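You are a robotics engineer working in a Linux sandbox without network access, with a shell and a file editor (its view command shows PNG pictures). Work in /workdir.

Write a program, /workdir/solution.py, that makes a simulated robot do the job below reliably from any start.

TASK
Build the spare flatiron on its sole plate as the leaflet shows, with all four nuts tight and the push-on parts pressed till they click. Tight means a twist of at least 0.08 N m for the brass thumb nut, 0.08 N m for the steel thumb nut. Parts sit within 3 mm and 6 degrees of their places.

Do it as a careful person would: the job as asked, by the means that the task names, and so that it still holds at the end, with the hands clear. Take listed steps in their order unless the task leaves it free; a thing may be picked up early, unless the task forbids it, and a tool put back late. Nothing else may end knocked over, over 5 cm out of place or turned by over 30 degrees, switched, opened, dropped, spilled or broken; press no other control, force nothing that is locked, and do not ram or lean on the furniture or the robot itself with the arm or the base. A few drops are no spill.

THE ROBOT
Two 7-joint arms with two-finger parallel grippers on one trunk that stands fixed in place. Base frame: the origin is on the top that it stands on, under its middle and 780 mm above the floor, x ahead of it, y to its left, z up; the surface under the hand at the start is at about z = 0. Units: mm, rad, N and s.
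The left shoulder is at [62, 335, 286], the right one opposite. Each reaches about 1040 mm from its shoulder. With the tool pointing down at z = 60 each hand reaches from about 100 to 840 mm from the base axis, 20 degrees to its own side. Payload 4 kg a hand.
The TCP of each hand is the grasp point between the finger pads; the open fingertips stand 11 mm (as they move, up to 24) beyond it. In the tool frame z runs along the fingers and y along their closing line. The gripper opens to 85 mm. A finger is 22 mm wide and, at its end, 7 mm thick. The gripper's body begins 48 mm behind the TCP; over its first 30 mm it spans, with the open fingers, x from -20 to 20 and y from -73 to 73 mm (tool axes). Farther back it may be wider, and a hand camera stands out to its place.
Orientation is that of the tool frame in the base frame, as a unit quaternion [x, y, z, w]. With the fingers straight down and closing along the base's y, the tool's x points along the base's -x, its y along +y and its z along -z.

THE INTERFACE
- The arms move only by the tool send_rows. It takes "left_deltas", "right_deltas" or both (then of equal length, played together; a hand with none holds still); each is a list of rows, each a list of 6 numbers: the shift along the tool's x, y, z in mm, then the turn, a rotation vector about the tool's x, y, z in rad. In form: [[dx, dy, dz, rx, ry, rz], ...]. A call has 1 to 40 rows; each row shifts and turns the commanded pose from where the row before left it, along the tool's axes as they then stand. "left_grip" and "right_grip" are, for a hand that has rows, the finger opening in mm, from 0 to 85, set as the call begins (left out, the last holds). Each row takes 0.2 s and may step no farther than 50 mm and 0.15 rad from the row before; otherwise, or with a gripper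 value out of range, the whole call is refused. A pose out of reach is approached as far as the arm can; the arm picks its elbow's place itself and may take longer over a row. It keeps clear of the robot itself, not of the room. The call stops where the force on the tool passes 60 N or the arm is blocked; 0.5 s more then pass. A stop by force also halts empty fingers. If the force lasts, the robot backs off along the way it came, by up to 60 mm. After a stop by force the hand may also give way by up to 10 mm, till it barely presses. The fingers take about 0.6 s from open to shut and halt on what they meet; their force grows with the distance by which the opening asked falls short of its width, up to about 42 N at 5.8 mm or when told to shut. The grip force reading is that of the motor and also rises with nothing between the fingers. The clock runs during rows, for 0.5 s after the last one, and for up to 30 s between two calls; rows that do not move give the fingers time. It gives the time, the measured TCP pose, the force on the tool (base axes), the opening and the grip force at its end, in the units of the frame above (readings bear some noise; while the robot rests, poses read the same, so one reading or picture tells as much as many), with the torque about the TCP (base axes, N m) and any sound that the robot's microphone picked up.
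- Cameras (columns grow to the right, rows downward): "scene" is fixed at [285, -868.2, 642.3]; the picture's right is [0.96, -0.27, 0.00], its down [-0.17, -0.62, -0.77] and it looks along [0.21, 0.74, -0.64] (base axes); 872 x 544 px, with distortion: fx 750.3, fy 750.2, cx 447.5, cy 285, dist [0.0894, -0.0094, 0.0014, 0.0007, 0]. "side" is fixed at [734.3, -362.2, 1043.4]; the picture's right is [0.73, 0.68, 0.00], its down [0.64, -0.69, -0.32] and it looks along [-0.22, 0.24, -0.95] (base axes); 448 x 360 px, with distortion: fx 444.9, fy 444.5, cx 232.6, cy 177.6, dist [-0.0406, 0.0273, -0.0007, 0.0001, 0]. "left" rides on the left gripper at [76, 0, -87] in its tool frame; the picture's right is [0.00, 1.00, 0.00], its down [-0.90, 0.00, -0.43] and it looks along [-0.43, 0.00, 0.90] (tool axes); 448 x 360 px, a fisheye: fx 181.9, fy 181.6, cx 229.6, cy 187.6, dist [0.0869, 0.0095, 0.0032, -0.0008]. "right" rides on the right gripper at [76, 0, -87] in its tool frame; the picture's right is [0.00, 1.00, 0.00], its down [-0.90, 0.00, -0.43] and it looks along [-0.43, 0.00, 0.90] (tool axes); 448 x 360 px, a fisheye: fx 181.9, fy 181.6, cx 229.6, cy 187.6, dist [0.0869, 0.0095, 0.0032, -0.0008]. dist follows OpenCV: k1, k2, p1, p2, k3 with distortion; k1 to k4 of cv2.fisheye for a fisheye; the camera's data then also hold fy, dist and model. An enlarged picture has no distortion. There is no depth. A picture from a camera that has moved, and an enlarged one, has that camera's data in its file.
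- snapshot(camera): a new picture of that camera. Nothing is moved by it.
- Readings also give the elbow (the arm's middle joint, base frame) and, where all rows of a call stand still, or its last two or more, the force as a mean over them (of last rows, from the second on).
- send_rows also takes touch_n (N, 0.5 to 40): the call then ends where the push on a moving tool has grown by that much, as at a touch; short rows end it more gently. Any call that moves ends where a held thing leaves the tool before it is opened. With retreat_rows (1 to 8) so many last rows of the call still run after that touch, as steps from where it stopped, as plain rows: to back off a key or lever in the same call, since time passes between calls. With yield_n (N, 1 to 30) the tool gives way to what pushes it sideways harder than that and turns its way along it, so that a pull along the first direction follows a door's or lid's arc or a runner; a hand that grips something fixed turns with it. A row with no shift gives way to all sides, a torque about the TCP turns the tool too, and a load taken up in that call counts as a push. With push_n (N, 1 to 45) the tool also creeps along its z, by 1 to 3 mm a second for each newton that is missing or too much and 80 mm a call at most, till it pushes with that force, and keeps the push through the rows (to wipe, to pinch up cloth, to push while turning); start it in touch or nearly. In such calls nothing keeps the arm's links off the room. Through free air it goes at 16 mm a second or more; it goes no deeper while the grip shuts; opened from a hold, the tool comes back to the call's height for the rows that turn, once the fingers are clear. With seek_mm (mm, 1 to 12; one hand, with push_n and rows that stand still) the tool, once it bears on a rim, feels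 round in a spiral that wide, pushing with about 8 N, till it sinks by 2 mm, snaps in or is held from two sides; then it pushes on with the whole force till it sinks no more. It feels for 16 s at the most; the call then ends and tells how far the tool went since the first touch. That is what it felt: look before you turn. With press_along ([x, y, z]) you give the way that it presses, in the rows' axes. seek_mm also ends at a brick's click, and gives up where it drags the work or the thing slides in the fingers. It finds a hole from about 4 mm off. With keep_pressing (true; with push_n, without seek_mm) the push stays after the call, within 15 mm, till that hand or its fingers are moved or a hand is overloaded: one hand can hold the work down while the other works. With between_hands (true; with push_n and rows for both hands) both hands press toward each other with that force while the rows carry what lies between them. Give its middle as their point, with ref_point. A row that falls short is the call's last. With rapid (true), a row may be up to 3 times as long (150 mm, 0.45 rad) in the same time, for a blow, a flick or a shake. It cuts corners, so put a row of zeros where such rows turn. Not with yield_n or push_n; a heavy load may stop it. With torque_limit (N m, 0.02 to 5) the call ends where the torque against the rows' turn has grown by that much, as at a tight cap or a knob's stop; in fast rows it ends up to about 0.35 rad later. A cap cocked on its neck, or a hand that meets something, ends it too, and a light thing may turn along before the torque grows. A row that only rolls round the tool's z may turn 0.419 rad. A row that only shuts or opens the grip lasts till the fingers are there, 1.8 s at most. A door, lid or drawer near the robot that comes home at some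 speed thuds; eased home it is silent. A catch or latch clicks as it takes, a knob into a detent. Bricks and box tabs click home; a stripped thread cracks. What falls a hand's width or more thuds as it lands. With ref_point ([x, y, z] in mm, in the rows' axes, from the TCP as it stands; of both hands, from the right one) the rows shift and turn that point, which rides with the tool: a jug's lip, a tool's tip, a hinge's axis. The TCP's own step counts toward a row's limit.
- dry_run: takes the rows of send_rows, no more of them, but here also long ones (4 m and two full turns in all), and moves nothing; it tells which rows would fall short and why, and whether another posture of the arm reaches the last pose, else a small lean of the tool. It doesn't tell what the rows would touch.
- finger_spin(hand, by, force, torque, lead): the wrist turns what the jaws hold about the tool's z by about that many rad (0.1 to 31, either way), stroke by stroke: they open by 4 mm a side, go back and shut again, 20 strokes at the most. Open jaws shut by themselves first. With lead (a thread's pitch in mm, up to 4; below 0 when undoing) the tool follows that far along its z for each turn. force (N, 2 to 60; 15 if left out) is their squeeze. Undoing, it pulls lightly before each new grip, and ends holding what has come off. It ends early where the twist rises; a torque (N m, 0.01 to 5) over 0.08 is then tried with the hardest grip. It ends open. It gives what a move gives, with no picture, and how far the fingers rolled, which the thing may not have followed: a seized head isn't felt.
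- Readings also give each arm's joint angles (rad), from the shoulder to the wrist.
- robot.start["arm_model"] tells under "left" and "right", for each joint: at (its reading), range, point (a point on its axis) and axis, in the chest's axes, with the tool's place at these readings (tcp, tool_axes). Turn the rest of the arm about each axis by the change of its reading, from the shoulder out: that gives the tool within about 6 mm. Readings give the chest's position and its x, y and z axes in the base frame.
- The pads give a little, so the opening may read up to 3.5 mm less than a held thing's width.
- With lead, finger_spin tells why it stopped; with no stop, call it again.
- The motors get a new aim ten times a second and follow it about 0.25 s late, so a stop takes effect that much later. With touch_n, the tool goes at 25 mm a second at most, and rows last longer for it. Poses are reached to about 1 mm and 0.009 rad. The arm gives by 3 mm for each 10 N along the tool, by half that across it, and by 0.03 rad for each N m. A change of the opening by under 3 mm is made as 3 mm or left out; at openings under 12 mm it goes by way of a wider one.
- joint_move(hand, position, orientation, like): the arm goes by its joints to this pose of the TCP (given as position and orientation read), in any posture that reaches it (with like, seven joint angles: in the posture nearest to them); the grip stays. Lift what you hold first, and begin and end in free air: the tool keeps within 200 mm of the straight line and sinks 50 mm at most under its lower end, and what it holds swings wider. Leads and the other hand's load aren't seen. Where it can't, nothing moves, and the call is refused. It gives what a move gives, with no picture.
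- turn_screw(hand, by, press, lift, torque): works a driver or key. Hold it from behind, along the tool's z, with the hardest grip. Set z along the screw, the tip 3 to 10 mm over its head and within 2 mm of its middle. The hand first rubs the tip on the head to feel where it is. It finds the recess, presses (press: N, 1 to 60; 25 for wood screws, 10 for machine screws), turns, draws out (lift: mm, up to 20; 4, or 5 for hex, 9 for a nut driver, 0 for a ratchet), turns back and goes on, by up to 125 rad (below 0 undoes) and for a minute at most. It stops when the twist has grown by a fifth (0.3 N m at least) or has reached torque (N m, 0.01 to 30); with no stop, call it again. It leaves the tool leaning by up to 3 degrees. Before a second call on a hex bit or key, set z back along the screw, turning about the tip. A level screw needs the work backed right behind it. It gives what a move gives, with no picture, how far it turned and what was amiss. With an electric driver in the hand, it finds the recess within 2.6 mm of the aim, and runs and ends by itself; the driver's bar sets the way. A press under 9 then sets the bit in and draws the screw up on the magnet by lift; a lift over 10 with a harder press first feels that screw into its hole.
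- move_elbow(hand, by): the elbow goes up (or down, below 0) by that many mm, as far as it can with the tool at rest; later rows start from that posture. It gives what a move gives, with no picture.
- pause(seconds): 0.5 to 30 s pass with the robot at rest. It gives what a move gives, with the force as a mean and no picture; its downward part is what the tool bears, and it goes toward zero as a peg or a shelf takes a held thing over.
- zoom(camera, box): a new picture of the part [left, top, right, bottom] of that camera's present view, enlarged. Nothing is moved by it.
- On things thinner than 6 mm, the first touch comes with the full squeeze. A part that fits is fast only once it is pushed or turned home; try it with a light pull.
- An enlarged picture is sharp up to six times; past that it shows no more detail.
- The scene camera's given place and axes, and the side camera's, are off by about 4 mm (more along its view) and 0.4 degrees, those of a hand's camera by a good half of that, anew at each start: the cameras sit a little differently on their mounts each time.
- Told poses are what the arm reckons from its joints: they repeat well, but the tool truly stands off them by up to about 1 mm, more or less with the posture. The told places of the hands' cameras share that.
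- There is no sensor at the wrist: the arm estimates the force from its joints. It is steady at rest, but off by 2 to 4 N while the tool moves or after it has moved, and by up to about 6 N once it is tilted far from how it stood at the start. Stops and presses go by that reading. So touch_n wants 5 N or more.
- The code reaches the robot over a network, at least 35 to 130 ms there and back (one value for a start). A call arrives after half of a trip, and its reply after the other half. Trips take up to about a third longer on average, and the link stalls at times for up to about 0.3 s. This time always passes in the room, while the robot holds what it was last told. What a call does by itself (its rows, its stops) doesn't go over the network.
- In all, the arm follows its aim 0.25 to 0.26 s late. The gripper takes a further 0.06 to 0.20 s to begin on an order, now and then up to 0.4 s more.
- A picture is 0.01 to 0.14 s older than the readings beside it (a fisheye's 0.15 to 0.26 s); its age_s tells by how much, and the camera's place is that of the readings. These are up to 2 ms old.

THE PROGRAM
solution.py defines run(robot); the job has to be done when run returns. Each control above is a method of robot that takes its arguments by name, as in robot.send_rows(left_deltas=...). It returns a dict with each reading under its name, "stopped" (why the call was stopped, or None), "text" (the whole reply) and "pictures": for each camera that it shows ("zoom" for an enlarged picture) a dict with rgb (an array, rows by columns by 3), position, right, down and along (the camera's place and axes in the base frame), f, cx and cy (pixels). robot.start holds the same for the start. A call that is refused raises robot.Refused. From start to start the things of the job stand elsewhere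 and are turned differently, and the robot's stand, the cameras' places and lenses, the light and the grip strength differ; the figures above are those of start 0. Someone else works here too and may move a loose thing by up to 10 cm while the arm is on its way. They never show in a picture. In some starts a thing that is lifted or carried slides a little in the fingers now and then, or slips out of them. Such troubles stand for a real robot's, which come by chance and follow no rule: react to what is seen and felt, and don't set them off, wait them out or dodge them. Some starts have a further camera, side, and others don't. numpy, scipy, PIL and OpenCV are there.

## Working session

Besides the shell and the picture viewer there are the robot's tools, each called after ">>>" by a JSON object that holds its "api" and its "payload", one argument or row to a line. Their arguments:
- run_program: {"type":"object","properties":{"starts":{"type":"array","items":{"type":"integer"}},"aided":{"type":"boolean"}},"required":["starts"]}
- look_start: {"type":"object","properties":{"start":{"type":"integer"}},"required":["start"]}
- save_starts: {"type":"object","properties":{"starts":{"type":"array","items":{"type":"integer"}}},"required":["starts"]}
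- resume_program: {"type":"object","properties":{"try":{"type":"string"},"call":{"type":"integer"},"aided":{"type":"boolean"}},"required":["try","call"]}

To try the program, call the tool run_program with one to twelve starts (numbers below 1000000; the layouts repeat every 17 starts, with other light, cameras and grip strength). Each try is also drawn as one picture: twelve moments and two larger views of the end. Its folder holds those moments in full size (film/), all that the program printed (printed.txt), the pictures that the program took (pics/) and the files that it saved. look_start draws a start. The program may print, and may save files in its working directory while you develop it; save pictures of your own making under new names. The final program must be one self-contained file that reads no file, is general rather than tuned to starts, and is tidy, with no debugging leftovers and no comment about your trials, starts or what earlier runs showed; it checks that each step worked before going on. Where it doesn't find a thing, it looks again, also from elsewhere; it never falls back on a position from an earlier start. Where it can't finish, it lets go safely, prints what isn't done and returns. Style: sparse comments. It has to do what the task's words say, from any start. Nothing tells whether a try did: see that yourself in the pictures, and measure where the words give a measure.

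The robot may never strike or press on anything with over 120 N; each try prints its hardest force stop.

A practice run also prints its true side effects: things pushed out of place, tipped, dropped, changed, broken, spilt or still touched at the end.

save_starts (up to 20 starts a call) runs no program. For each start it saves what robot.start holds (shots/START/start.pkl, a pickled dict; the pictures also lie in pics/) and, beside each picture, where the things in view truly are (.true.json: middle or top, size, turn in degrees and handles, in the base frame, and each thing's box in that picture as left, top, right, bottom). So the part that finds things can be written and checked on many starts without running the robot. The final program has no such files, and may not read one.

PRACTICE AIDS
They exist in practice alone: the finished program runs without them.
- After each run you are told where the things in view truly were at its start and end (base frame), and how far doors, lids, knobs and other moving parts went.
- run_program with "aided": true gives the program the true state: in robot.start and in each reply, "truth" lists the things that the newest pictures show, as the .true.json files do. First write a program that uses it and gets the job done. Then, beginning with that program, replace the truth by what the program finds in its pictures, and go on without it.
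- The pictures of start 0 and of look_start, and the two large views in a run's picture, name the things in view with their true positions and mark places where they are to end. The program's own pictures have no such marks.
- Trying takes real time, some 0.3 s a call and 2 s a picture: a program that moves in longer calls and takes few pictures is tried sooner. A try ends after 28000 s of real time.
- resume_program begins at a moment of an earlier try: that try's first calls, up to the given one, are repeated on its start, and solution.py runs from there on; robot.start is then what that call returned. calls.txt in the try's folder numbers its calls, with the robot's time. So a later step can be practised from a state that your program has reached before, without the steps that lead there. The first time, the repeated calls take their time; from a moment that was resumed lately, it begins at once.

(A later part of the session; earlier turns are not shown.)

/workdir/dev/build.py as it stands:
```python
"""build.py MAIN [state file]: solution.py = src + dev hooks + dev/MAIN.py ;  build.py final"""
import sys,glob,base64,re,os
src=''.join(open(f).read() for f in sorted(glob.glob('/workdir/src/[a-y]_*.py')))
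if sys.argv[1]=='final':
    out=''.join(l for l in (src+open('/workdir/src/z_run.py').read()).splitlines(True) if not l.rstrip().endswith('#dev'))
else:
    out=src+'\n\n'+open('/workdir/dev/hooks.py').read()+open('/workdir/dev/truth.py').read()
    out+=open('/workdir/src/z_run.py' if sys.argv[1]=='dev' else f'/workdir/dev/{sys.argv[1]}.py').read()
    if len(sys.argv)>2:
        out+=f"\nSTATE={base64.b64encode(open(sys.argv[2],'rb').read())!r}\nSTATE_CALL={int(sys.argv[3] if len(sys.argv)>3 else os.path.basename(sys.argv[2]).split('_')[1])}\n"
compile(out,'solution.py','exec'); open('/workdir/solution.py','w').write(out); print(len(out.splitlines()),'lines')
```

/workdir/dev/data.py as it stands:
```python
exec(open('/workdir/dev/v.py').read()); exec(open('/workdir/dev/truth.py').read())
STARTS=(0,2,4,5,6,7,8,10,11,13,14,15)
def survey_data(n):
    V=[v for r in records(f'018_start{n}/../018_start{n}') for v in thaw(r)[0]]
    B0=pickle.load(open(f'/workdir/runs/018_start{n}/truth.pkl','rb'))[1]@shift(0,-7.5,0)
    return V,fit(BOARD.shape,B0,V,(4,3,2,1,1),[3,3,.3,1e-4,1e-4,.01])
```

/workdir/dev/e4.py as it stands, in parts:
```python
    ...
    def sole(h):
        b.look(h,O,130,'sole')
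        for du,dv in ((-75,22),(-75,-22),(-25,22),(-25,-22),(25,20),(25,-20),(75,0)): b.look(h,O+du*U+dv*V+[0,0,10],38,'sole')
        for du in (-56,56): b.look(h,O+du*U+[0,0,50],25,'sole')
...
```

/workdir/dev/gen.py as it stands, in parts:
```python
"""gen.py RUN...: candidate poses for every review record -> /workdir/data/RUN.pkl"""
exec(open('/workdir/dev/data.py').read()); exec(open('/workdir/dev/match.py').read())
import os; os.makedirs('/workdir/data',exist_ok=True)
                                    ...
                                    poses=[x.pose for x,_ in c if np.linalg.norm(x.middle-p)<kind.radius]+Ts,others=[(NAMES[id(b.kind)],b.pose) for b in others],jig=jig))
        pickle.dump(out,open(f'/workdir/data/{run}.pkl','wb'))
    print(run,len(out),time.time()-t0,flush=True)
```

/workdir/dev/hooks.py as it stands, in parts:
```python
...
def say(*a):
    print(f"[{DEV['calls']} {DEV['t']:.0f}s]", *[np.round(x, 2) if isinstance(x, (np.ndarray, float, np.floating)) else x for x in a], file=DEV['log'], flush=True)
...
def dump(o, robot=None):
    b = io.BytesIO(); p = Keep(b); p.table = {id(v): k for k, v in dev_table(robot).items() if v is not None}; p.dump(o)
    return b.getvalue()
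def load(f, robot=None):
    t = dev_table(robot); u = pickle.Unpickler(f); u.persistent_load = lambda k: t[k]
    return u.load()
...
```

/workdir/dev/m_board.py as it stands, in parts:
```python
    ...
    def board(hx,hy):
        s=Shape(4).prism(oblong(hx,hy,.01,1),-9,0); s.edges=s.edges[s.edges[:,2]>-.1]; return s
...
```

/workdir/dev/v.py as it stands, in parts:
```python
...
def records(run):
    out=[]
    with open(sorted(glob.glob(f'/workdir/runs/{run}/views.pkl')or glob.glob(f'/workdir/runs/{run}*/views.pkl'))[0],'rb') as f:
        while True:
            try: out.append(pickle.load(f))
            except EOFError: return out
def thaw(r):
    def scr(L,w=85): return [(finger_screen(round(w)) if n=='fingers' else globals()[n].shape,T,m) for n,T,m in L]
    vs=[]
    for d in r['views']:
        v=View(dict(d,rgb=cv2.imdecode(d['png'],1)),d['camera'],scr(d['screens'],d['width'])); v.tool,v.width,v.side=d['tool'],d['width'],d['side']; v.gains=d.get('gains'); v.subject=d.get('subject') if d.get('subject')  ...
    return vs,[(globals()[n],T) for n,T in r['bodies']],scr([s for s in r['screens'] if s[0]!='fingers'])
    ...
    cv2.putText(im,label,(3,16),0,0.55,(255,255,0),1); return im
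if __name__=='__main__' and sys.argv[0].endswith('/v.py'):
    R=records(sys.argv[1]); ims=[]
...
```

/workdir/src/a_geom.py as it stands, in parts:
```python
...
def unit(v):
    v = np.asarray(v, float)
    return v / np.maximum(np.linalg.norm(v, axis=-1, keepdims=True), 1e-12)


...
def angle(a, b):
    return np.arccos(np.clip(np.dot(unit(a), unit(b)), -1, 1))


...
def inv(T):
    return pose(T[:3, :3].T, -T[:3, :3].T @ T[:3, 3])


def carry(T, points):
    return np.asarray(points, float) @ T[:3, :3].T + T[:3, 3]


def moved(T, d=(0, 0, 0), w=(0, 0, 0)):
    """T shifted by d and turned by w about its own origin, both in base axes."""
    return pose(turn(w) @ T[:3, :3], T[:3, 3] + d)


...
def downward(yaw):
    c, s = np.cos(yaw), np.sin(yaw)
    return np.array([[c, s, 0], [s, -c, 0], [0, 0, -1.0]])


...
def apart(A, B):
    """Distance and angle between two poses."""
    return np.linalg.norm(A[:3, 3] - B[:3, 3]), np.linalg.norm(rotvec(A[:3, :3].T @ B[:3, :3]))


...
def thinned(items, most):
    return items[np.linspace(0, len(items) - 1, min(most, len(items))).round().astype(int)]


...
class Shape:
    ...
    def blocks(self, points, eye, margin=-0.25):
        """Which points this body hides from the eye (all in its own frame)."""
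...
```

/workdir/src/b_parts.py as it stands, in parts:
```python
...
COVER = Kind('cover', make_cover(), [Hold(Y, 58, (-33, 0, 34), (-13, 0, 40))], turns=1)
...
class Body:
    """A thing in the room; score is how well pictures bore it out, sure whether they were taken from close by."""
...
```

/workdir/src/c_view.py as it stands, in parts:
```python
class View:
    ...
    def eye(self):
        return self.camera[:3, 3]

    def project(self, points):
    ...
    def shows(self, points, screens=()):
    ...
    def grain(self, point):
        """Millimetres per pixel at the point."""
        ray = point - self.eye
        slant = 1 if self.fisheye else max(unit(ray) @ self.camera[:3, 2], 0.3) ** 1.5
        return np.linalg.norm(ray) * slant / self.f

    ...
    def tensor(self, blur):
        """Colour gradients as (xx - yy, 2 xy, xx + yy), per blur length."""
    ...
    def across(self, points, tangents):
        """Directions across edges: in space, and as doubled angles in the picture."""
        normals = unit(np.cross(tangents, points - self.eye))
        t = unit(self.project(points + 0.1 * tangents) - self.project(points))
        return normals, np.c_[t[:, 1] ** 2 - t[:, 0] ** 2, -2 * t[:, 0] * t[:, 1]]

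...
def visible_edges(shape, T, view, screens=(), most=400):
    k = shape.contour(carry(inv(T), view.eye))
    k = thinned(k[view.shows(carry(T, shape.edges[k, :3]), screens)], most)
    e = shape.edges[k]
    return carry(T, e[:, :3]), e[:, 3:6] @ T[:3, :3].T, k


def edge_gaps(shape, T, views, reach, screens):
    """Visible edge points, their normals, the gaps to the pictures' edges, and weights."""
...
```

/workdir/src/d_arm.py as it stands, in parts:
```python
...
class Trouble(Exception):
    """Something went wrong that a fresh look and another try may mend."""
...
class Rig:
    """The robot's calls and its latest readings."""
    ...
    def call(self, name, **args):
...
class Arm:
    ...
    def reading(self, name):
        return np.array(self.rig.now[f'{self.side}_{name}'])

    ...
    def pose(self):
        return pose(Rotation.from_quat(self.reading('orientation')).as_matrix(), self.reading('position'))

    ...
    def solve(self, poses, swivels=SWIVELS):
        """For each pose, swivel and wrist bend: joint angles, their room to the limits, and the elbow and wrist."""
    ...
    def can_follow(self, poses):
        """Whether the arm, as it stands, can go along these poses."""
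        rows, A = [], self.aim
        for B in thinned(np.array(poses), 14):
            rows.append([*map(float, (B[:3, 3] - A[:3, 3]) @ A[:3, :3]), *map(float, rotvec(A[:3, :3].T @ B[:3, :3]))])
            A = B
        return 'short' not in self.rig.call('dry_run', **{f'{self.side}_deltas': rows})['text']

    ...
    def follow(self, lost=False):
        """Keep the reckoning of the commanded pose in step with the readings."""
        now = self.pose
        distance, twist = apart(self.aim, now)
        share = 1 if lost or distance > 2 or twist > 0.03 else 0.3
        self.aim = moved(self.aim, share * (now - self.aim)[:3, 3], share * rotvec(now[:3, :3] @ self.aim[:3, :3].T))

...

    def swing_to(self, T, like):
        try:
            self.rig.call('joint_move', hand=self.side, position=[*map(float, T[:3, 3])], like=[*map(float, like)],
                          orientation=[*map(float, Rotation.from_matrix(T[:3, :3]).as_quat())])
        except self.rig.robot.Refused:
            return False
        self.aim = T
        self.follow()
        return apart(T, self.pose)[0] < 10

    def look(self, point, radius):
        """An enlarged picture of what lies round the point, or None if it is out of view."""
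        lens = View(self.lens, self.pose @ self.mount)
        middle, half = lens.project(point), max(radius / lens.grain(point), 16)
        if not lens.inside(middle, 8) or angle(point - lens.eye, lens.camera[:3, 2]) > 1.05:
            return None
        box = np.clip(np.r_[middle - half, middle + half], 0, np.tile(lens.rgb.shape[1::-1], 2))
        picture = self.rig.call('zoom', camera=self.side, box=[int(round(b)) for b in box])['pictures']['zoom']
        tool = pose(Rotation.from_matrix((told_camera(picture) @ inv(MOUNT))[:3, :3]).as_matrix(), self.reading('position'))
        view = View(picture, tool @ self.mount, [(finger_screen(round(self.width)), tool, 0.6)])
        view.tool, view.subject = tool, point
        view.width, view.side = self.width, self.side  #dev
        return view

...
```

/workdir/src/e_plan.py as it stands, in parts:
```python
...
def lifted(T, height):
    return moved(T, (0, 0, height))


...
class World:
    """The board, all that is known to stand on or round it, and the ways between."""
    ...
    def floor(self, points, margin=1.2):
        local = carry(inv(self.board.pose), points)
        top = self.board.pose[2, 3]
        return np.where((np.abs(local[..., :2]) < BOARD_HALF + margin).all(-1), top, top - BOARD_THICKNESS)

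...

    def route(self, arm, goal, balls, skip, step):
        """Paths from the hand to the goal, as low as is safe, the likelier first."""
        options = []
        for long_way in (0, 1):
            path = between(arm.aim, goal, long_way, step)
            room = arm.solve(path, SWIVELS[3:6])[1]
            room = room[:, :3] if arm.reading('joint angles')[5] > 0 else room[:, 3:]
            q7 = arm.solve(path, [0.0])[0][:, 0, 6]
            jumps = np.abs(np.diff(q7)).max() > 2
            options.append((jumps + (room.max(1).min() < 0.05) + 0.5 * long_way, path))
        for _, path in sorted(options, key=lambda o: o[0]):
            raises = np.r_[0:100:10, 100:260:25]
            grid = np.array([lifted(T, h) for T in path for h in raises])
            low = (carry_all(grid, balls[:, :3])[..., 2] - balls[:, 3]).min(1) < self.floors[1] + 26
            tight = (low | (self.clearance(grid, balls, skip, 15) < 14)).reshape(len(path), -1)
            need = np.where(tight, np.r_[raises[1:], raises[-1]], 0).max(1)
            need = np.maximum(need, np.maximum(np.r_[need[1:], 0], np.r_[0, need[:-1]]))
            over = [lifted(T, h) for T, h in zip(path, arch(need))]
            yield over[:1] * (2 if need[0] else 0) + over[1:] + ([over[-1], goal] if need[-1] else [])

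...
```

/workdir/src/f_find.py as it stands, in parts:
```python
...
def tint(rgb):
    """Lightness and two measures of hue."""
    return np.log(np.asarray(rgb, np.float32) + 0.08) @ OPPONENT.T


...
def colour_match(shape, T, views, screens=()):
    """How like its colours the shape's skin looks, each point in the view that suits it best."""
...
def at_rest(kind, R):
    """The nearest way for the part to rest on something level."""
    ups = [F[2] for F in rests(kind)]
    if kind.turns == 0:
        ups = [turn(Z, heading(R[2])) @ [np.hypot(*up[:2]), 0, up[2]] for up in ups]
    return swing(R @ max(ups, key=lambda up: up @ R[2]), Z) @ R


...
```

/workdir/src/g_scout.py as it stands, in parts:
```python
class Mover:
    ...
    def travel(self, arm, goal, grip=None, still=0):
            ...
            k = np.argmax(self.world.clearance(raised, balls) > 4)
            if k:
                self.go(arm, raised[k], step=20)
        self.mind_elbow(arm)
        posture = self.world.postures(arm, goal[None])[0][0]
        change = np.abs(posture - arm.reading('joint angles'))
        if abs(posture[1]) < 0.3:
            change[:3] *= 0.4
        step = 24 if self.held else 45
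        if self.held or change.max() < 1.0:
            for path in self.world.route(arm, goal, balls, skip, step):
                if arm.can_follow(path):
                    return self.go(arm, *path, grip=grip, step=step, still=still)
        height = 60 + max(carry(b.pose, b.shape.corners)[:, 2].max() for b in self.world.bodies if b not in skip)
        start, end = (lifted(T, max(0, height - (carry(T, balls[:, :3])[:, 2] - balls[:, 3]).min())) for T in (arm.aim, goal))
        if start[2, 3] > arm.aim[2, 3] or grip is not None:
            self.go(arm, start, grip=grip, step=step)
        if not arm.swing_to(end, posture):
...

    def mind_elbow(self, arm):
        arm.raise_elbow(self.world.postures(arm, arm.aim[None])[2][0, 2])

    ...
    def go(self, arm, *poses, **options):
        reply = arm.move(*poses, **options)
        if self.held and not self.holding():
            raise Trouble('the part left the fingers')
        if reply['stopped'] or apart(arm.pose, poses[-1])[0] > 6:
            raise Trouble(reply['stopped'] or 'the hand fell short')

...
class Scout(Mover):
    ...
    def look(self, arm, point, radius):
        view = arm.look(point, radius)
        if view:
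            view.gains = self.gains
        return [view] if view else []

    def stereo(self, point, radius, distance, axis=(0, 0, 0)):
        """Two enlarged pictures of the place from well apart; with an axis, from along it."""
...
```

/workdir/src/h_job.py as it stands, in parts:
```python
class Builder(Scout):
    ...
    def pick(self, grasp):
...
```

View /workdir/pics/s.png

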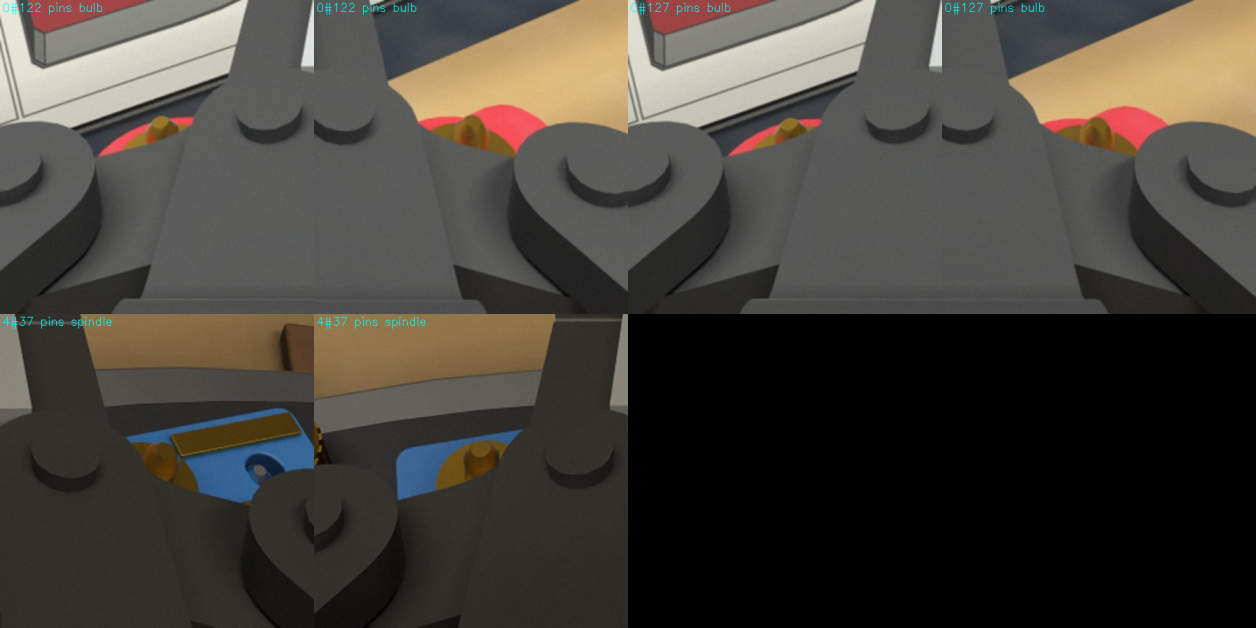

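```bash
cd /workdir; grep -n -m2 -B4 "arm found no way" runs/020_start14/log.txt | cut -c1-220; grep -n -m2 -B4 "arm found no way" runs/020_start10/log.txt | cut -c1-220; tail -32 runs/020_start14/trace.txt | head -12 | cut -c1-260; tail -12 runs/020_start14/calls.txt | cut -c1-300; cat /tmp/g1.txt /tmp/g2.txt
```

```text
192-[675 1490s] review 2  bulb:56/t16!FAR361 | leads bulb:37 steel:25 bulb:25 terminal:26
193-[675 1490s]    views #53 review
194-[682 1509s] review 2  steel_nut:34/t77!FAR184 | leads steel:34 terminal:26
195-[682 1509s]    views #54 review
196:[686 1522s] TROUBLE thermostat the arm found no way
197:[692 1528s] TROUBLE thermostat the arm found no way
433-[1271 2473s]   press 24 [ 3.4  0.1 22.2] [ -1.63  -1.03 -13.28] [-0.1 -0.4 -2.1] 15.1
434-[1280 2487s] inspect [ 0.2  -0.67  1.35] [-0.78 -0.18  0.07] 0.67
435-[1280 2487s]    views #115 inspect cord sleeve
436-[1280 2487s] ===== cap real 4576 cpu 216
437:[1285 2496s] TROUBLE cap the arm found no way
438:[1291 2504s] TROUBLE cap the arm found no way
751 1589.9 real 2587 cpu 267 zoom {'camera': 'left', 'box': [160, 70, 299, 208]} -> None None None None None None {}
752 1590.8 real 2588 cpu 267 send_rows {'left_deltas': '1 rows', 'left_grip': 85.0} -> None [182.9, -208.8, 226.1] [-1.0, -0.7, 2.0] 85.3 [1.223, 0.599, 0.117, 1.351, -0.442, 1.197, 0.607] [146.1, 108.0, 633.0] {}
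753 1592.4 real 2590 cpu 267 send_rows {'left_deltas': '5 rows', 'left_grip': 85.0} -> None [182.9, -208.8, 226.0] [-1.0, -0.8, 1.9] 85.3 [1.223, 0.599, 0.117, 1.351, -0.442, 1.197, 0.607] [146.1, 108.0, 633.0] {}
754 1594.6 real 2592 cpu 267 send_rows {'left_deltas': '4 rows', 'touch_n': 20} -> None [183.9, -208.4, 266.0] [-2.7, 0.6, -0.7] 85.3 [1.22, 0.569, 0.117, 1.271, -0.422, 1.299, 0.562] [142.9, 119.1, 640.1] {}
755 1594.6 real 2592 cpu 267 dry_run {'left_deltas': '1 rows'} -> None None None None None None {'every row is in reach': ''}
756 1596.1 real 2594 cpu 267 send_rows {'left_deltas': '4 rows', 'left_grip': 85.0} -> None [183.4, -208.6, 225.7] [-1.0, -0.4, 2.0] 85.3 [1.225, 0.602, 0.131, 1.351, -0.457, 1.203, 0.62] [145.9, 106.9, 631.9] {}
757 1596.1 real 2594 cpu 267 zoom {'camera': 'left', 'box': [160, 70, 298, 208]} -> None None None None None None {}
758 1597.0 real 2595 cpu 267 send_rows {'left_deltas': '1 rows', 'left_grip': 85.0} -> None [183.4, -208.7, 225.9] [-1.0, -0.5, 2.1] 85.3 [1.225, 0.602, 0.131, 1.351, -0.457, 1.203, 0.62] [145.9, 106.9, 631.9] {}
759 1598.6 real 2597 cpu 267 send_rows {'left_deltas': '5 rows', 'left_grip': 85.0} -> None [183.4, -208.7, 225.8] [-1.0, -0.6, 2.2] 85.3 [1.225, 0.602, 0.131, 1.351, -0.457, 1.203, 0.62] [145.9, 106.9, 631.9] {}
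760 1600.8 real 2599 cpu 267 send_rows {'left_deltas': '4 rows', 'touch_n': 20} -> None [183.3, -208.7, 266.2] [-0.4, 1.4, -0.3] 85.3 [1.223, 0.569, 0.129, 1.272, -0.438, 1.302, 0.572] [143.0, 117.8, 640.0] {}
761 1600.8 real 2600 cpu 267 dry_run {'left_deltas': '1 rows'} -> None None None None None None {'every row is in reach': ''}
762 1602.4 real 2601 cpu 267 send_rows {'left_deltas': '4 rows', 'left_grip': 85.0} -> None [183.4, -208.5, 225.9] [0.0, -0.2, 1.5] 85.3 [1.216, 0.607, 0.113, 1.339, -0.442, 1.213, 0.613] [148.1, 106.1, 630.8] {}
771 1619.4 s joint_move
772 1621.0 s send_rows
773 1621.0 s zoom
774 1625.5 s dry_run
775 1627.7 s send_rows
776 1627.8 s zoom
777 1628.5 s send_rows
778 1632.4 s joint_move
779 1633.8 s send_rows
780 1633.8 s zoom
781 1634.0 s dry_run
782 1637.9 s send_rows
020_start0 319 297.27635860443115
```

```bash
cd /workdir; awk '$1>=1276 && $1<=1292' runs/020_start10/trace.txt | cut -c1-250; tail -14 runs/020_start10/trace.txt | cut -c1-250; tail -20 runs/020_start10/log.txt | cut -c1-200
```

```text
1276 2483.9 real 4570 cpu 216 joint_move {'hand': 'right', 'position': [422.19721026340574, -12.716739687772296, 251.9161000988619], 'like': [0.7193743766866358, 0.48219939257050876, -1.1989093317233847e-16, 1.5152522472015824, 6.107166274795766e-17,
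1277 2485.3 real 4572 cpu 216 send_rows {'right_deltas': '4 rows'} -> None [422.4, -13.0, 218.5] [0.9, -0.3, 0.0] 50.0 [0.738, 0.483, 0.037, 1.513, -0.021, 1.147, -2.005] [208.0, -202.0, 658.0] {}
1278 2485.3 real 4573 cpu 216 zoom {'camera': 'right', 'box': [195, 96, 261, 162]} -> None None None None None None {}
1279 2487.0 real 4575 cpu 216 send_rows {'right_deltas': '5 rows'} -> None [436.2, -66.2, 208.8] [0.2, -1.0, 0.0] 50.0 [0.648, 0.443, 0.052, 1.616, -0.023, 1.079, -1.899] [207.0, -226.1, 666.2] {}
1280 2487.0 real 4575 cpu 216 zoom {'camera': 'right', 'box': [197, 159, 260, 222]} -> None None None None None None {}
1281 2489.0 real 4578 cpu 216 send_rows {'right_deltas': '1 rows', 'right_grip': 85.0} -> None [436.6, -65.8, 250.4] [1.0, -1.4, -2.1] 85.3 [0.649, 0.403, 0.058, 1.536, -0.021, 1.199, -1.901] [195.1, -234.2, 673.0] {}
1282 2492.4 real 4582 cpu 216 joint_move {'hand': 'right', 'position': [645.6086489032776, -30.953930413415506, 272.97490878220594], 'like': [0.6894665948247088, 0.7688634000488379, 0.3763284575611211, 1.6602791680780509, -1.0141423703487988, 0.32829
1283 2494.4 real 4584 cpu 216 send_rows {'right_deltas': '7 rows'} -> None [645.8, -31.0, 100.7] [1.2, -2.2, 0.2] 85.3 [0.649, 0.752, 0.316, 1.67, -0.941, 0.298, -0.677] [293.0, -160.1, 592.0] {}
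1284 2494.4 real 4585 cpu 216 zoom {'camera': 'right', 'box': [182, 112, 275, 204]} -> None None None None None None {}
1285 2495.9 real 4586 cpu 216 send_rows {'right_deltas': '4 rows', 'right_grip': 85.0} -> None [645.3, -31.3, 265.1] [2.7, -2.8, 1.4] 85.3 [0.862, 0.567, 0.674, 1.48, -0.667, 0.728, -1.014] [215.1, -160.0, 637.9] {}
1286 2497.7 real 4588 cpu 216 send_rows {'right_deltas': '5 rows', 'right_grip': 85.0} -> None [645.5, -31.2, 264.1] [2.4, -3.1, 1.4] 85.3 [0.862, 0.569, 0.672, 1.482, -0.668, 0.726, -1.012] [215.1, -160.0, 637.9] {}
1287 2499.8 real 4591 cpu 216 send_rows {'right_deltas': '4 rows', 'touch_n': 20} -> None [645.7, -31.1, 304.3] [1.0, -2.8, -1.4] 85.3 [0.878, 0.538, 0.71, 1.401, -0.613, 0.827, -1.077] [204.8, -166.1, 645.1] {}
1288 2499.8 real 4591 cpu 216 dry_run {'right_deltas': '5 rows'} -> None None None None None None {'every row is in reach': ''}
1289 2502.3 real 4594 cpu 216 send_rows {'right_deltas': '8 rows', 'right_grip': 85.0} -> None [645.8, -31.5, 101.4] [1.1, -2.5, 0.9] 85.3 [0.668, 0.754, 0.349, 1.672, -0.988, 0.316, -0.639] [291.1, -154.9, 590.9] {}
1290 2502.3 real 4594 cpu 216 zoom {'camera': 'right', 'box': [183, 112, 274, 204]} -> None None None None None None {}
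1291 2503.9 real 4596 cpu 216 send_rows {'right_deltas': '4 rows', 'right_grip': 85.0} -> None [646.1, -31.4, 263.9] [-0.1, -1.3, 1.3] 85.3 [0.869, 0.572, 0.686, 1.48, -0.674, 0.728, -1.009] [214.0, -157.9, 636.8] {}
1292 2505.6 real 4598 cpu 216 send_rows {'right_deltas': '5 rows', 'right_grip': 85.0} -> None [646.2, -31.2, 263.8] [-0.1, -1.3, 1.4] 85.3 [0.869, 0.572, 0.684, 1.48, -0.675, 0.728, -1.007] [214.9, -157.9, 636.8] {}
1361 2596.7 real 4712 cpu 218 send_rows {'right_deltas': '8 rows', 'right_grip': 85.0} -> None [646.3, -30.9, 101.5] [3.1, -2.5, 2.3] 85.3 [0.7, 0.761, 0.391, 1.676, -1.044, 0.325, -0.6] [287.1, -146.1, 589.2] {}
1362 2596.7 real 4713 cpu 218 zoom {'camera': 'right', 'box': [183, 113, 275, 205]} -> None None None None None None {}
1363 2598.2 real 4715 cpu 218 send_rows {'right_deltas': '4 rows', 'right_grip': 85.0} -> None [644.8, -31.9, 264.6] [1.8, -2.0, 3.1] 85.3 [0.899, 0.578, 0.73, 1.489, -0.707, 0.733, -0.988] [210.9, -152.0, 636.1] {}
1364 2598.2 real 4715 cpu 218 dry_run {'right_deltas': '12 rows'} -> None None None None None None {'every row is in reach': ''}
1365 2601.6 real 4720 cpu 218 send_rows {'right_deltas': '12 rows'} -> None [360.0, -459.9, 330.2] [2.1, -1.8, 1.7] 85.3 [0.473, 0.035, 0.934, 1.763, -0.033, 1.354, 0.072] [80.9, -328.0, 706.1] {}
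1366 2601.6 real 4720 cpu 218 dry_run {'right_deltas': '10 rows'} -> None None None None None None {'every row is in reach': ''}
1367 2605.1 real 4724 cpu 218 send_rows {'right_deltas': '13 rows', 'right_grip': 85.0} -> None [461.2, -92.7, 261.9] [1.7, -2.4, 1.6] 85.3 [0.74, 0.356, 0.585, 1.688, -0.592, 1.154, 0.576] [174.9, -234.0, 678.9] {}
1368 2605.1 real 4725 cpu 218 zoom {'camera': 'right', 'box': [153, 70, 303, 220]} -> None None None None None None {}
1369 2606.0 real 4726 cpu 218 send_rows {'right_deltas': '1 rows', 'right_grip': 85.0} -> None [461.2, -92.8, 262.0] [1.7, -2.3, 1.6] 85.3 [0.74, 0.356, 0.585, 1.686, -0.592, 1.154, 0.576] [174.9, -234.0, 678.9] {}
1370 2610.9 real 4731 cpu 218 joint_move {'hand': 'right', 'position': [384.23272736922655, 8.53020841343966, 263.88632782757185], 'like': [1.1572186788025816, 0.45263934491484054, -0.0, 1.6315245900223418, 0.5930598390477, 1.1931931582126578, -0.896
1371 2612.3 real 4732 cpu 218 send_rows {'right_deltas': '4 rows'} -> None [384.0, 8.6, 245.6] [1.2, -1.9, 1.8] 85.3 [1.159, 0.452, 0.01, 1.628, 0.585, 1.19, -0.888] [139.1, -162.9, 664.0] {}
1372 2612.3 real 4733 cpu 218 zoom {'camera': 'right', 'box': [155, 69, 304, 218]} -> None None None None None None {}
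1373 2612.3 real 4734 cpu 218 dry_run {'right_deltas': '11 rows'} -> None None None None None None {'every row is in reach': ''}
1374 2616.4 real 4737 cpu 218 send_rows {'right_deltas': '11 rows'} -> None [360.4, -458.7, 331.6] [3.0, -1.9, 0.1] 85.3 [0.276, 0.035, 0.724, 1.752, -0.028, 1.361, 0.054] [80.0, -332.0, 706.0] {}
[1309 2528s] TROUBLE cap the arm found no way
[1315 2535s] TROUBLE cap the arm found no way
[1321 2543s] TROUBLE cap the arm found no way
[1327 2551s] TROUBLE cap the arm found no way
[1333 2559s] TROUBLE cap the arm found no way
[1339 2567s] TROUBLE cap the arm found no way
[1345 2575s] TROUBLE cap the arm found no way
[1351 2583s] TROUBLE cap the arm found no way
[1357 2590s] TROUBLE cap the arm found no way
[1363 2598s] TROUBLE cap the arm found no way
[1363 2598s] FAILED cap Traceback (most recent call last):
  File "solution.py", line 2153, in run
    try: B.build(name)
         ~~~~~~~^^^^^^
  File "solution.py", line 2017, in build
    raise Hopeless(trouble or 'it cannot be brought upright')
<run_path>.Hopeless: the arm found no way

[1365 2602s] ===== end real 4720 cpu 218
[1372 2612s]    views #116 end
```

```bash
cd /workdir; cat /tmp/g1.txt /tmp/g2.txt; ps aux | grep gen.py | head -3; ls -la data; git status 2>/dev/null | head -2; ls -la src
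```

```text
020_start0 319 297.27635860443115
020_start14 171 176.47149753570557
020_start4 166 180.8242974281311
020_start2 576 545.9916441440582
020_start10 194 193.70722103118896
agent     6214  0.0  0.0   4320  2656 ?        S    02:19   0:00 grep gen.py
total 3768
drwxr-xr-x  2 agent agent    4096 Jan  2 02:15 .
drwxr-xr-x 10 agent agent    4096 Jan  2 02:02 ..
-rw-r--r--  1 agent agent  711151 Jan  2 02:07 020_start0.pkl
-rw-r--r--  1 agent agent  434587 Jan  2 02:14 020_start10.pkl
-rw-r--r--  1 agent agent  389405 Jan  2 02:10 020_start14.pkl
-rw-r--r--  1 agent agent 1293718 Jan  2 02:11 020_start2.pkl
-rw-r--r--  1 agent agent  377029 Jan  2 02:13 020_start4.pkl
-rw-r--r--  1 agent agent  627302 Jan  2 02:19 020_start5.pkl
total 124
drwxr-xr-x  2 agent agent  4096 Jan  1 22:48 .
drwxr-xr-x 10 agent agent  4096 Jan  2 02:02 ..
-rw-r--r--  1 agent agent  7626 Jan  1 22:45 a_geom.py
-rw-r--r--  1 agent agent 10798 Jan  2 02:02 b_parts.py
-rw-r--r--  1 agent agent  7407 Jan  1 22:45 c_view.py
-rw-r--r--  1 agent agent 13071 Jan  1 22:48 d_arm.py
-rw-r--r--  1 agent agent 11867 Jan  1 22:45 e_plan.py
-rw-r--r--  1 agent agent 16810 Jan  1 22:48 f_find.py
-rw-r--r--  1 agent agent 11540 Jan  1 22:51 g_scout.py
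-rw-r--r--  1 agent agent 23237 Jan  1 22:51 h_job.py
-rw-r--r--  1 agent agent   572 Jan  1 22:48 z_run.py
```

```bash
cd /workdir; python3 - <<'EOF'
import re
p='src/d_arm.py'; s=open(p).read()
old=s[s.index("    def swing_to(self, T, like):"):s.index("    def look(self, point, radius):")]
new='''    def swing_to(self, T, like):
        """Goes by the joints, in a posture like the given one or else in any; tells whether it got there."""
        place = dict(position=T[:3, 3].tolist(), orientation=Rotation.from_matrix(T[:3, :3]).as_quat().tolist())
        for posture in (dict(like=like.tolist()), {}):
            try:
                self.rig.call('joint_move', hand=self.side, **place, **posture)
            except self.rig.robot.Refused as error:
                say('REFUSED', self.side, self.reading('position'), self.reading('joint angles'), T[:3, 3], posture and like, error)  #dev
                continue
            self.aim = T
            self.follow()
            return apart(T, self.pose)[0] < 10
        return False

'''
s=s.replace(old,new); open(p,'w').write(s)
p='src/g_scout.py'; s=open(p).read()
old=s[s.index("        step = 24 if self.held else 45\n"):s.index("    def mind_elbow")]
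new='''        ways = [self.glide, self.leap] if self.held or change.max() < 1.0 else [self.leap, self.glide, self.leap]
        if not any(way(arm, goal, balls, skip, grip=grip, step=24 if self.held else 45, still=still) for way in ways):
            self.world.shunned.append((arm, goal))
            raise Trouble('the arm found no way')

    def glide(self, arm, goal, balls, skip, **options):
        for path in self.world.route(arm, goal, balls, skip, options['step']):
            if arm.can_follow(path):
                self.go(arm, *path, **options)
                return True
        return False

    def leap(self, arm, goal, balls, skip, still, **options):
        """Goes up, across by the joints and down again; failing that, by way of a pose in front of the shoulder."""
        height = 60 + max(carry(b.pose, b.shape.corners)[:, 2].max() for b in self.world.bodies if b not in skip)
        start, middle, end = (lifted(T, max(0, height - (carry(T, balls[:, :3])[:, 2] - balls[:, 3]).min()))
                              for T in (arm.aim, pose(downward(0), arm.shoulder * [1, 0.6, 1] + [400, 0, 0]), goal))
        if start[2, 3] > arm.aim[2, 3] or options['grip'] is not None:
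            self.go(arm, start, **options)
        postures = self.world.postures(arm, np.array([middle, goal]))[0]
        if arm.swing_to(end, postures[1]) or arm.swing_to(middle, postures[0]) and arm.swing_to(end, postures[1]):
            self.go(arm, goal, still=still, **options)
            return True
        return False

'''
s=s.replace(old,new).replace("else [self.leap, self.glide, self.leap]","else [self.leap, self.glide]"); open(p,'w').write(s)
EOF
cat > dev/x6.py <<'EOF'
def run(robot):
    B = Builder(Rig(robot)); rng = np.random.default_rng(int(abs(robot.start['left_position'][0]) * 10))
    B.world.bodies.append(Body(COVER, lifted(B.sole.pose, 110)))
    for k in range(26):
        p = carry(B.world.board.pose, (rng.uniform(-420, 380), rng.uniform(-215, 110), 8))
        if k == 0: p = np.array([700., -10, 18])
        if k == 1: p = np.array([230., -260, 18])
        a = rng.uniform(0, 6.3); wide = k % 4 == 3
        try:
            v = B.stereo(p, 140 if wide else 50, 232 if wide else 97, np.array([np.cos(a), np.sin(a), 0]) * (k % 2 == 0))
            say('stereo', p, len(v), B.active.side, B.active.reading('joint angles'))
        except Trouble as e:
            say('TROUBLE', p, e)
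    print('done')
EOF
python3 dev/build.py x6; cat /tmp/g2.txt
```

```text
2177 lines
020_start2 576 545.9916441440582
020_start10 194 193.70722103118896
```

>>> {"api": "run_program", "payload": {
  "starts": [10,14]
}}

```text
start 10: the program ran to its end; ended at 503 s after 197 calls; force stops 0; side effects: none; picture: runs/021_start10/film.png
truly, at the start (base frame, mm): beige heating element middle [244.0, -152.0, 18.0], turned 45.0 degrees; black pressure plate middle [304.0, -212.0, 20.0], turned 45.0 degrees; white ceramic spacer middle [487.0, -312.0, 4.0], turned 171.0 degrees; blue thermostat middle [420.0, -319.0, 18.0], turned 48.0 degrees; brown terminal block middle [351.0, -407.0, 19.0], turned -85.0 degrees; shiny iron cover middle [618.0, 200.0, 29.0], turned 45.0 degrees; red iron deck middle [677.0, 125.0, 21.0], turned 45.0 degrees; brass thumb nut middle [473.0, -275.0, 14.0], turned 52.0 degrees; brass thumb nut middle [416.0, -158.0, 14.0], turned -134.0 degrees; yellow spindle middle [302.0, -388.0, 9.0], turned -122.0 degrees; green thermal fuse middle [468.0, -178.0, 16.0], turned -116.0 degrees; steel thumb nut middle [571.0, -136.0, 15.0], turned 135.0 degrees; steel thumb nut middle [550.0, -251.0, 6.0], turned 20.0 degrees; black temperature knob middle [372.0, -123.0, 15.0], turned -58.0 degrees; red iron handle middle [742.0, 71.0, 47.0], turned 45.0 degrees; small pilot bulb middle [642.0, -130.0, 15.0], turned -172.0 degrees
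truly, at the end (base frame, mm): beige heating element middle [244.0, -152.0, 18.0], turned 45.0 degrees; black pressure plate middle [304.0, -212.0, 20.0], turned 45.0 degrees; white ceramic spacer middle [487.0, -312.0, 4.0], turned 171.0 degrees; blue thermostat middle [420.0, -319.0, 18.0], turned 48.0 degrees; brown terminal block middle [351.0, -407.0, 19.0], turned -85.0 degrees; shiny iron cover middle [618.0, 200.0, 29.0], turned 45.0 degrees; red iron deck middle [677.0, 125.0, 21.0], turned 45.0 degrees; brass thumb nut middle [473.0, -275.0, 14.0], turned 52.0 degrees; brass thumb nut middle [416.0, -158.0, 14.0], turned -134.0 degrees; yellow spindle middle [302.0, -388.0, 9.0], turned -123.0 degrees; green thermal fuse middle [468.0, -178.0, 16.0], turned -116.0 degrees; steel thumb nut middle [571.0, -136.0, 15.0], turned 135.0 degrees; steel thumb nut middle [550.0, -251.0, 6.0], turned 20.0 degrees; black temperature knob middle [372.0, -123.0, 15.0], turned -58.0 degrees; red iron handle middle [746.0, 63.0, 47.0], turned 50.0 degrees; small pilot bulb middle [641.0, -132.0, 15.0], turned -108.0 degrees
done

start 14: the program ran to its end; ended at 489 s after 198 calls; force stops 0; side effects: none; picture: runs/021_start14/film.png
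truly, at the start (base frame, mm): beige heating element middle [244.0, -152.0, 18.0], turned 45.0 degrees; black pressure plate middle [304.0, -212.0, 20.0], turned 45.0 degrees; white ceramic spacer middle [225.0, -289.0, 13.0], turned -121.0 degrees; blue thermostat middle [267.0, -318.0, 18.0], turned 133.0 degrees; brown terminal block middle [494.0, -132.0, 19.0], turned -48.0 degrees; shiny iron cover middle [618.0, 200.0, 29.0], turned 45.0 degrees; red iron deck middle [677.0, 125.0, 21.0], turned 45.0 degrees; brass thumb nut middle [302.0, -383.0, 7.0], turned 132.0 degrees; brass thumb nut middle [535.0, -270.0, 5.0], turned 108.0 degrees; yellow spindle middle [367.0, -118.0, 15.0], turned -168.0 degrees; green thermal fuse middle [583.0, -220.0, 7.0], turned -22.0 degrees; steel thumb nut middle [444.0, -317.0, 15.0], turned 39.0 degrees; steel thumb nut middle [760.0, -39.0, 6.0], turned 111.0 degrees; black temperature knob middle [421.0, -199.0, 15.0], turned 2.0 degrees; red iron handle middle [742.0, 71.0, 47.0], turned 45.0 degrees; small pilot bulb middle [555.0, -99.0, 15.0], turned 4.0 degrees
truly, at the end (base frame, mm): beige heating element middle [244.0, -152.0, 18.0], turned 45.0 degrees; black pressure plate middle [304.0, -212.0, 20.0], turned 45.0 degrees; white ceramic spacer middle [225.0, -289.0, 13.0], turned -121.0 degrees; blue thermostat middle [267.0, -318.0, 18.0], turned 133.0 degrees; brown terminal block middle [494.0, -132.0, 19.0], turned -48.0 degrees; shiny iron cover middle [618.0, 200.0, 29.0], turned 45.0 degrees; red iron deck middle [677.0, 125.0, 21.0], turned 45.0 degrees; brass thumb nut middle [302.0, -383.0, 7.0], turned 132.0 degrees; brass thumb nut middle [535.0, -270.0, 5.0], turned 108.0 degrees; yellow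 spindle middle [367.0, -118.0, 15.0], turned -168.0 degrees; green thermal fuse middle [583.0, -220.0, 7.0], turned -22.0 degrees; steel thumb nut middle [444.0, -317.0, 15.0], turned 39.0 degrees; steel thumb nut middle [760.0, -39.0, 6.0], turned 111.0 degrees; black temperature knob middle [421.0, -199.0, 15.0], turned 2.0 degrees; red iron handle middle [742.0, 71.0, 47.0], turned 45.0 degrees; small pilot bulb middle [555.0, -99.0, 15.0], turned 4.0 degrees
done
```

```bash
cd /workdir; grep -h "REFUSED\|TROUBLE\|reply" runs/021_start*/log.txt | cut -c1-420; grep -c joint_move runs/021_start*/trace.txt; cat /tmp/g2.txt
```

```text
[168 462s]    reply send_rows {'right_deltas': '4 rows', 'right_grip': 85.0} |  | right hand out of reach, approached as far as the arm can: row 3 (row 3: joint 4 at its end (1 is at the shoulder); short by 31.0 mm and 0.0 rad)
[168 462s] TROUBLE [ 534.9  -192.42   17.  ] the hand fell short
[169 463s]    reply send_rows {'right_deltas': '2 rows', 'right_grip': 85.0} |  | right hand out of reach, approached as far as the arm can: row 1 (row 1: joint 4 at its end (1 is at the shoulder); short by 24.0 mm and 0.0 rad)
[169 463s] TROUBLE [ 366.12 -161.81   17.  ] the hand fell short
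[188 495s] REFUSED right [ 360.3 -459.7  331.1] [-0.04  0.04  0.4   1.75 -0.02  1.36  0.03] [592.09 -51.1  261.04] [ 0.29  1.21 -0.    0.58 -0.39  1.73  0.77] it found no way there; nothing moved
[188 495s] REFUSED right [ 360.3 -459.7  331.1] [-0.04  0.04  0.4   1.75 -0.02  1.36  0.03] [592.09 -51.1  261.04] {} it found no way there; nothing moved
[189 497s] REFUSED right [ 460.1 -197.7  285.4] [ 0.33  0.29  0.02  1.58 -0.    1.27 -0.31] [592.09 -51.1  261.04] [ 0.29  1.21 -0.    0.58 -0.39  1.73  0.77] it found no way there; nothing moved
[189 497s] REFUSED right [ 460.1 -197.7  285.4] [ 0.33  0.29  0.02  1.58 -0.    1.27 -0.31] [592.09 -51.1  261.04] {} it found no way there; nothing moved
[193 503s]    reply send_rows {'right_deltas': '4 rows', 'right_grip': 85.0} |  | right hand out of reach, approached as far as the arm can: row 4 (row 4: joint 6 at its end (1 is at the shoulder); short by 30.0 mm and 0.0 rad)
[193 503s] TROUBLE [558.18  -8.43  17.  ] the hand fell short
[190 476s] REFUSED right [568.8 -58.9 253.5] [ 0.21  0.58  0.    1.39 -0.6   1.13  2.13] [601.53 -37.51 260.48] [ 0.3   1.28 -0.    0.45 -0.4   1.79  1.26] it found no way there; nothing moved
[190 476s] REFUSED right [568.8 -58.9 253.5] [ 0.21  0.58  0.    1.39 -0.6   1.13  2.13] [601.53 -37.51 260.48] {} it found no way there; nothing moved
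[191 484s] REFUSED right [ 460.6 -197.9  285.8] [ 0.33  0.29  0.02  1.58 -0.01  1.27 -0.31] [601.53 -37.51 260.48] [ 0.3   1.28 -0.    0.45 -0.4   1.79  1.26] it found no way there; nothing moved
[191 484s] REFUSED right [ 460.6 -197.9  285.8] [ 0.33  0.29  0.02  1.58 -0.01  1.27 -0.31] [601.53 -37.51 260.48] {} it found no way there; nothing moved
runs/021_start10/trace.txt:39
runs/021_start14/trace.txt:36
020_start2 576 545.9916441440582
020_start10 194 193.70722103118896
020_start5 638 596.9072878360748
```

```bash
cd /workdir; python3 - <<'EOF'
p='src/g_scout.py'; s=open(p).read()
old=s[s.index("    def leap(self"):s.index("    def mind_elbow")]
new='''    def leap(self, arm, goal, balls, skip, still, **options):
        """Goes up, across by the joints, and down again."""
        height = 60 + max(carry(b.pose, b.shape.corners)[:, 2].max() for b in self.world.bodies if b not in skip)
        start, end = (self.world.perch(arm, lifted(T, max(0, height - (carry(T, balls[:, :3])[:, 2] - balls[:, 3]).min())))
                      for T in (arm.aim, goal))
        return (self.glide(arm, start, balls, skip, **options)
                and arm.swing_to(end, self.world.postures(arm, goal[None])[0][0])
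                and self.glide(arm, goal, balls, skip, still=still, **options))

'''
s=s.replace(old,new); open(p,'w').write(s)
p='src/e_plan.py'; s=open(p).read()
s=s.replace('''    def route(self, arm, goal''','''    def perch(self, arm, T):
        """T, shifted level toward or from the shoulder as far as it takes to be well within reach."""
        inward = unit((arm.shoulder - T[:3, 3]) * [1, 1, 0])
        poses = np.array([moved(T, d * inward) for d in (0, 40, -40, 80, -80, 120, -120, 170, -170, 220)])
        return poses[np.minimum(self.postures(arm, poses)[1], 0.6).argmax()]

    def route(self, arm, goal''')
open(p,'w').write(s)
EOF
cat > dev/feat.py <<'EOF'
"""feat.py RUN...: features of the candidates in data/RUN.pkl -> data/RUN.feat.pkl"""
exec(open('/workdir/dev/data.py').read())
def feats(kind,T,views,screens,floor):
    shape=kind.shape; f={}
    per=[edge_gaps(shape,T,[v],0.8,screens) for v in views]; per=[p for p in per if len(p[3])>10]
    if not per: return None
    P,N,G,W,Q=map(np.concatenate,zip(*per))
    f['sup']=W@Q/Q.sum(); f['min']=min(p[3]@p[4]/p[4].sum() for p in per); f['ev']=(W-.4)@Q; f['Q']=Q.sum(); f['nv']=len(per)
    A=N.T@(N*Q[:,None]); Bm=N.T@(N*(Q*W)[:,None]); e=0.02*Q.sum()*np.eye(3)
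    f['dir']=np.linalg.eigvals(np.linalg.solve(A+e,Bm+e*f['sup'])).real.min()
    f['col']=colour_match(shape,T,views,screens); f['colmin']=min(colour_match(shape,T,[v],screens) for v in views)
    con,par,cl,outl=[],[],[],[]
    for v in views:
        pts,tan,k=visible_edges(shape,T,v,screens,120)
        if len(pts)<5: continue
        im=tint(cv2.GaussianBlur(v.rgb*v.gains,(0,0),max(.8,.35/v.grain(pts.mean(0)))))
        n=v.across(pts,tan)[0]; a,b=(v.pick(im,v.project(pts+s*n)) for s in(1.2,-1.2)); d=np.linalg.norm(a-b,axis=1); con.append(np.mean(d*d/(d*d+.15**2)))
        back=inv(T); ks=np.flatnonzero(np.sum(unit(carry(back,v.eye)-shape.skin[:,:3])*shape.skin[:,3:],1)>.3); ks=thinned(ks[~shape.blocks(shape.skin[ks,:3],carry(back,v.eye))],100)
        S=carry(T,shape.skin[ks,:3]); S=S[v.shows(S,screens)]
        if len(S)<5: continue
        far=np.linalg.norm(v.project(S)[:,None]-v.project(visible_edges(shape,T,v,screens,300)[0]),axis=-1).min(1)*v.grain(S.mean(0))>1.3
        if far.sum()>3: t=v.pick(v.tensor(.35/v.grain(S.mean(0))),v.project(S[far]))[:,2]; cl.append(np.mean(t/(t+.03**2)))
        F=S+(S-v.eye)*((floor-S[:,2])/(S-v.eye)[:,2])[:,None]; mine=v.pick(im,v.project(S))
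        for u in views:
            if u is v: continue
            ok=u.shows(F+.5*Z,screens)&~shape.blocks(carry(back,F),carry(back,u.eye),.5)
            if ok.sum()>2:
                o=tint(u.pick(cv2.GaussianBlur(u.rgb*u.gains,(0,0),max(.8,.35/u.grain(S.mean(0)))),u.project(F[ok])))
                d=np.linalg.norm(o-mine[ok],axis=1); par.append(np.mean(d*d/(d*d+.2**2)))
    f['con']=np.mean(con) if con else 0; f['par']=np.mean(par) if par else np.nan; f['clut']=np.mean(cl) if cl else np.nan
    f['lift']=carry(T,shape.corners)[:,2].min()-floor; f['lean']=angle(at_rest(kind,T[:3,:3])[2],T[2,:3]); f['tilt']=angle(T[:3,2],Z)
    return f
if __name__=='__main__' and sys.argv[0].endswith('feat.py'):
  for run in sys.argv[1:]:
    R=records(run); E=pickle.load(open(f'/workdir/data/{run}.pkl','rb')); last=None; t0=time.time()
    for e in E:
        if e['rec']!=last: V=thaw(R[e['rec']])[0]; last=e['rec']
        kind=globals()[e['kind']]; views=[V[i] for i in e['views']]; screens=[(globals()[n].shape,T,-1) for n,T in e['others']]
        W=World([],e['jig']); poses=[]
        for T in e['poses']:
            if all(np.linalg.norm(carry(T,kind.middle)-carry(U,kind.middle))>1 or (apart(T,U)[1] if kind.turns else angle(T[:3,2],U[:3,2]))>.15 for U in poses): poses.append(T)
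        e['poses']=poses; e['f']=[feats(kind,T,views,screens,float(W.floor(carry(T,kind.middle)))) for T in poses]
    pickle.dump(E,open(f'/workdir/data/{run}.feat.pkl','wb')); print(run,time.time()-t0,flush=True)
EOF
export OMP_NUM_THREADS=1 OPENBLAS_NUM_THREADS=1; (python3 dev/feat.py 020_start0 020_start14 020_start4 020_start10 > /tmp/f1.txt 2>&1 &) ; timeout 570 python3 dev/feat.py 020_start2 020_start5; cat /tmp/f1.txt
```

```text
020_start2 384.7438373565674
020_start0 195.850177526474
020_start14 123.71478223800659
020_start4 119.50164127349854
020_start10 123.56577587127686
```

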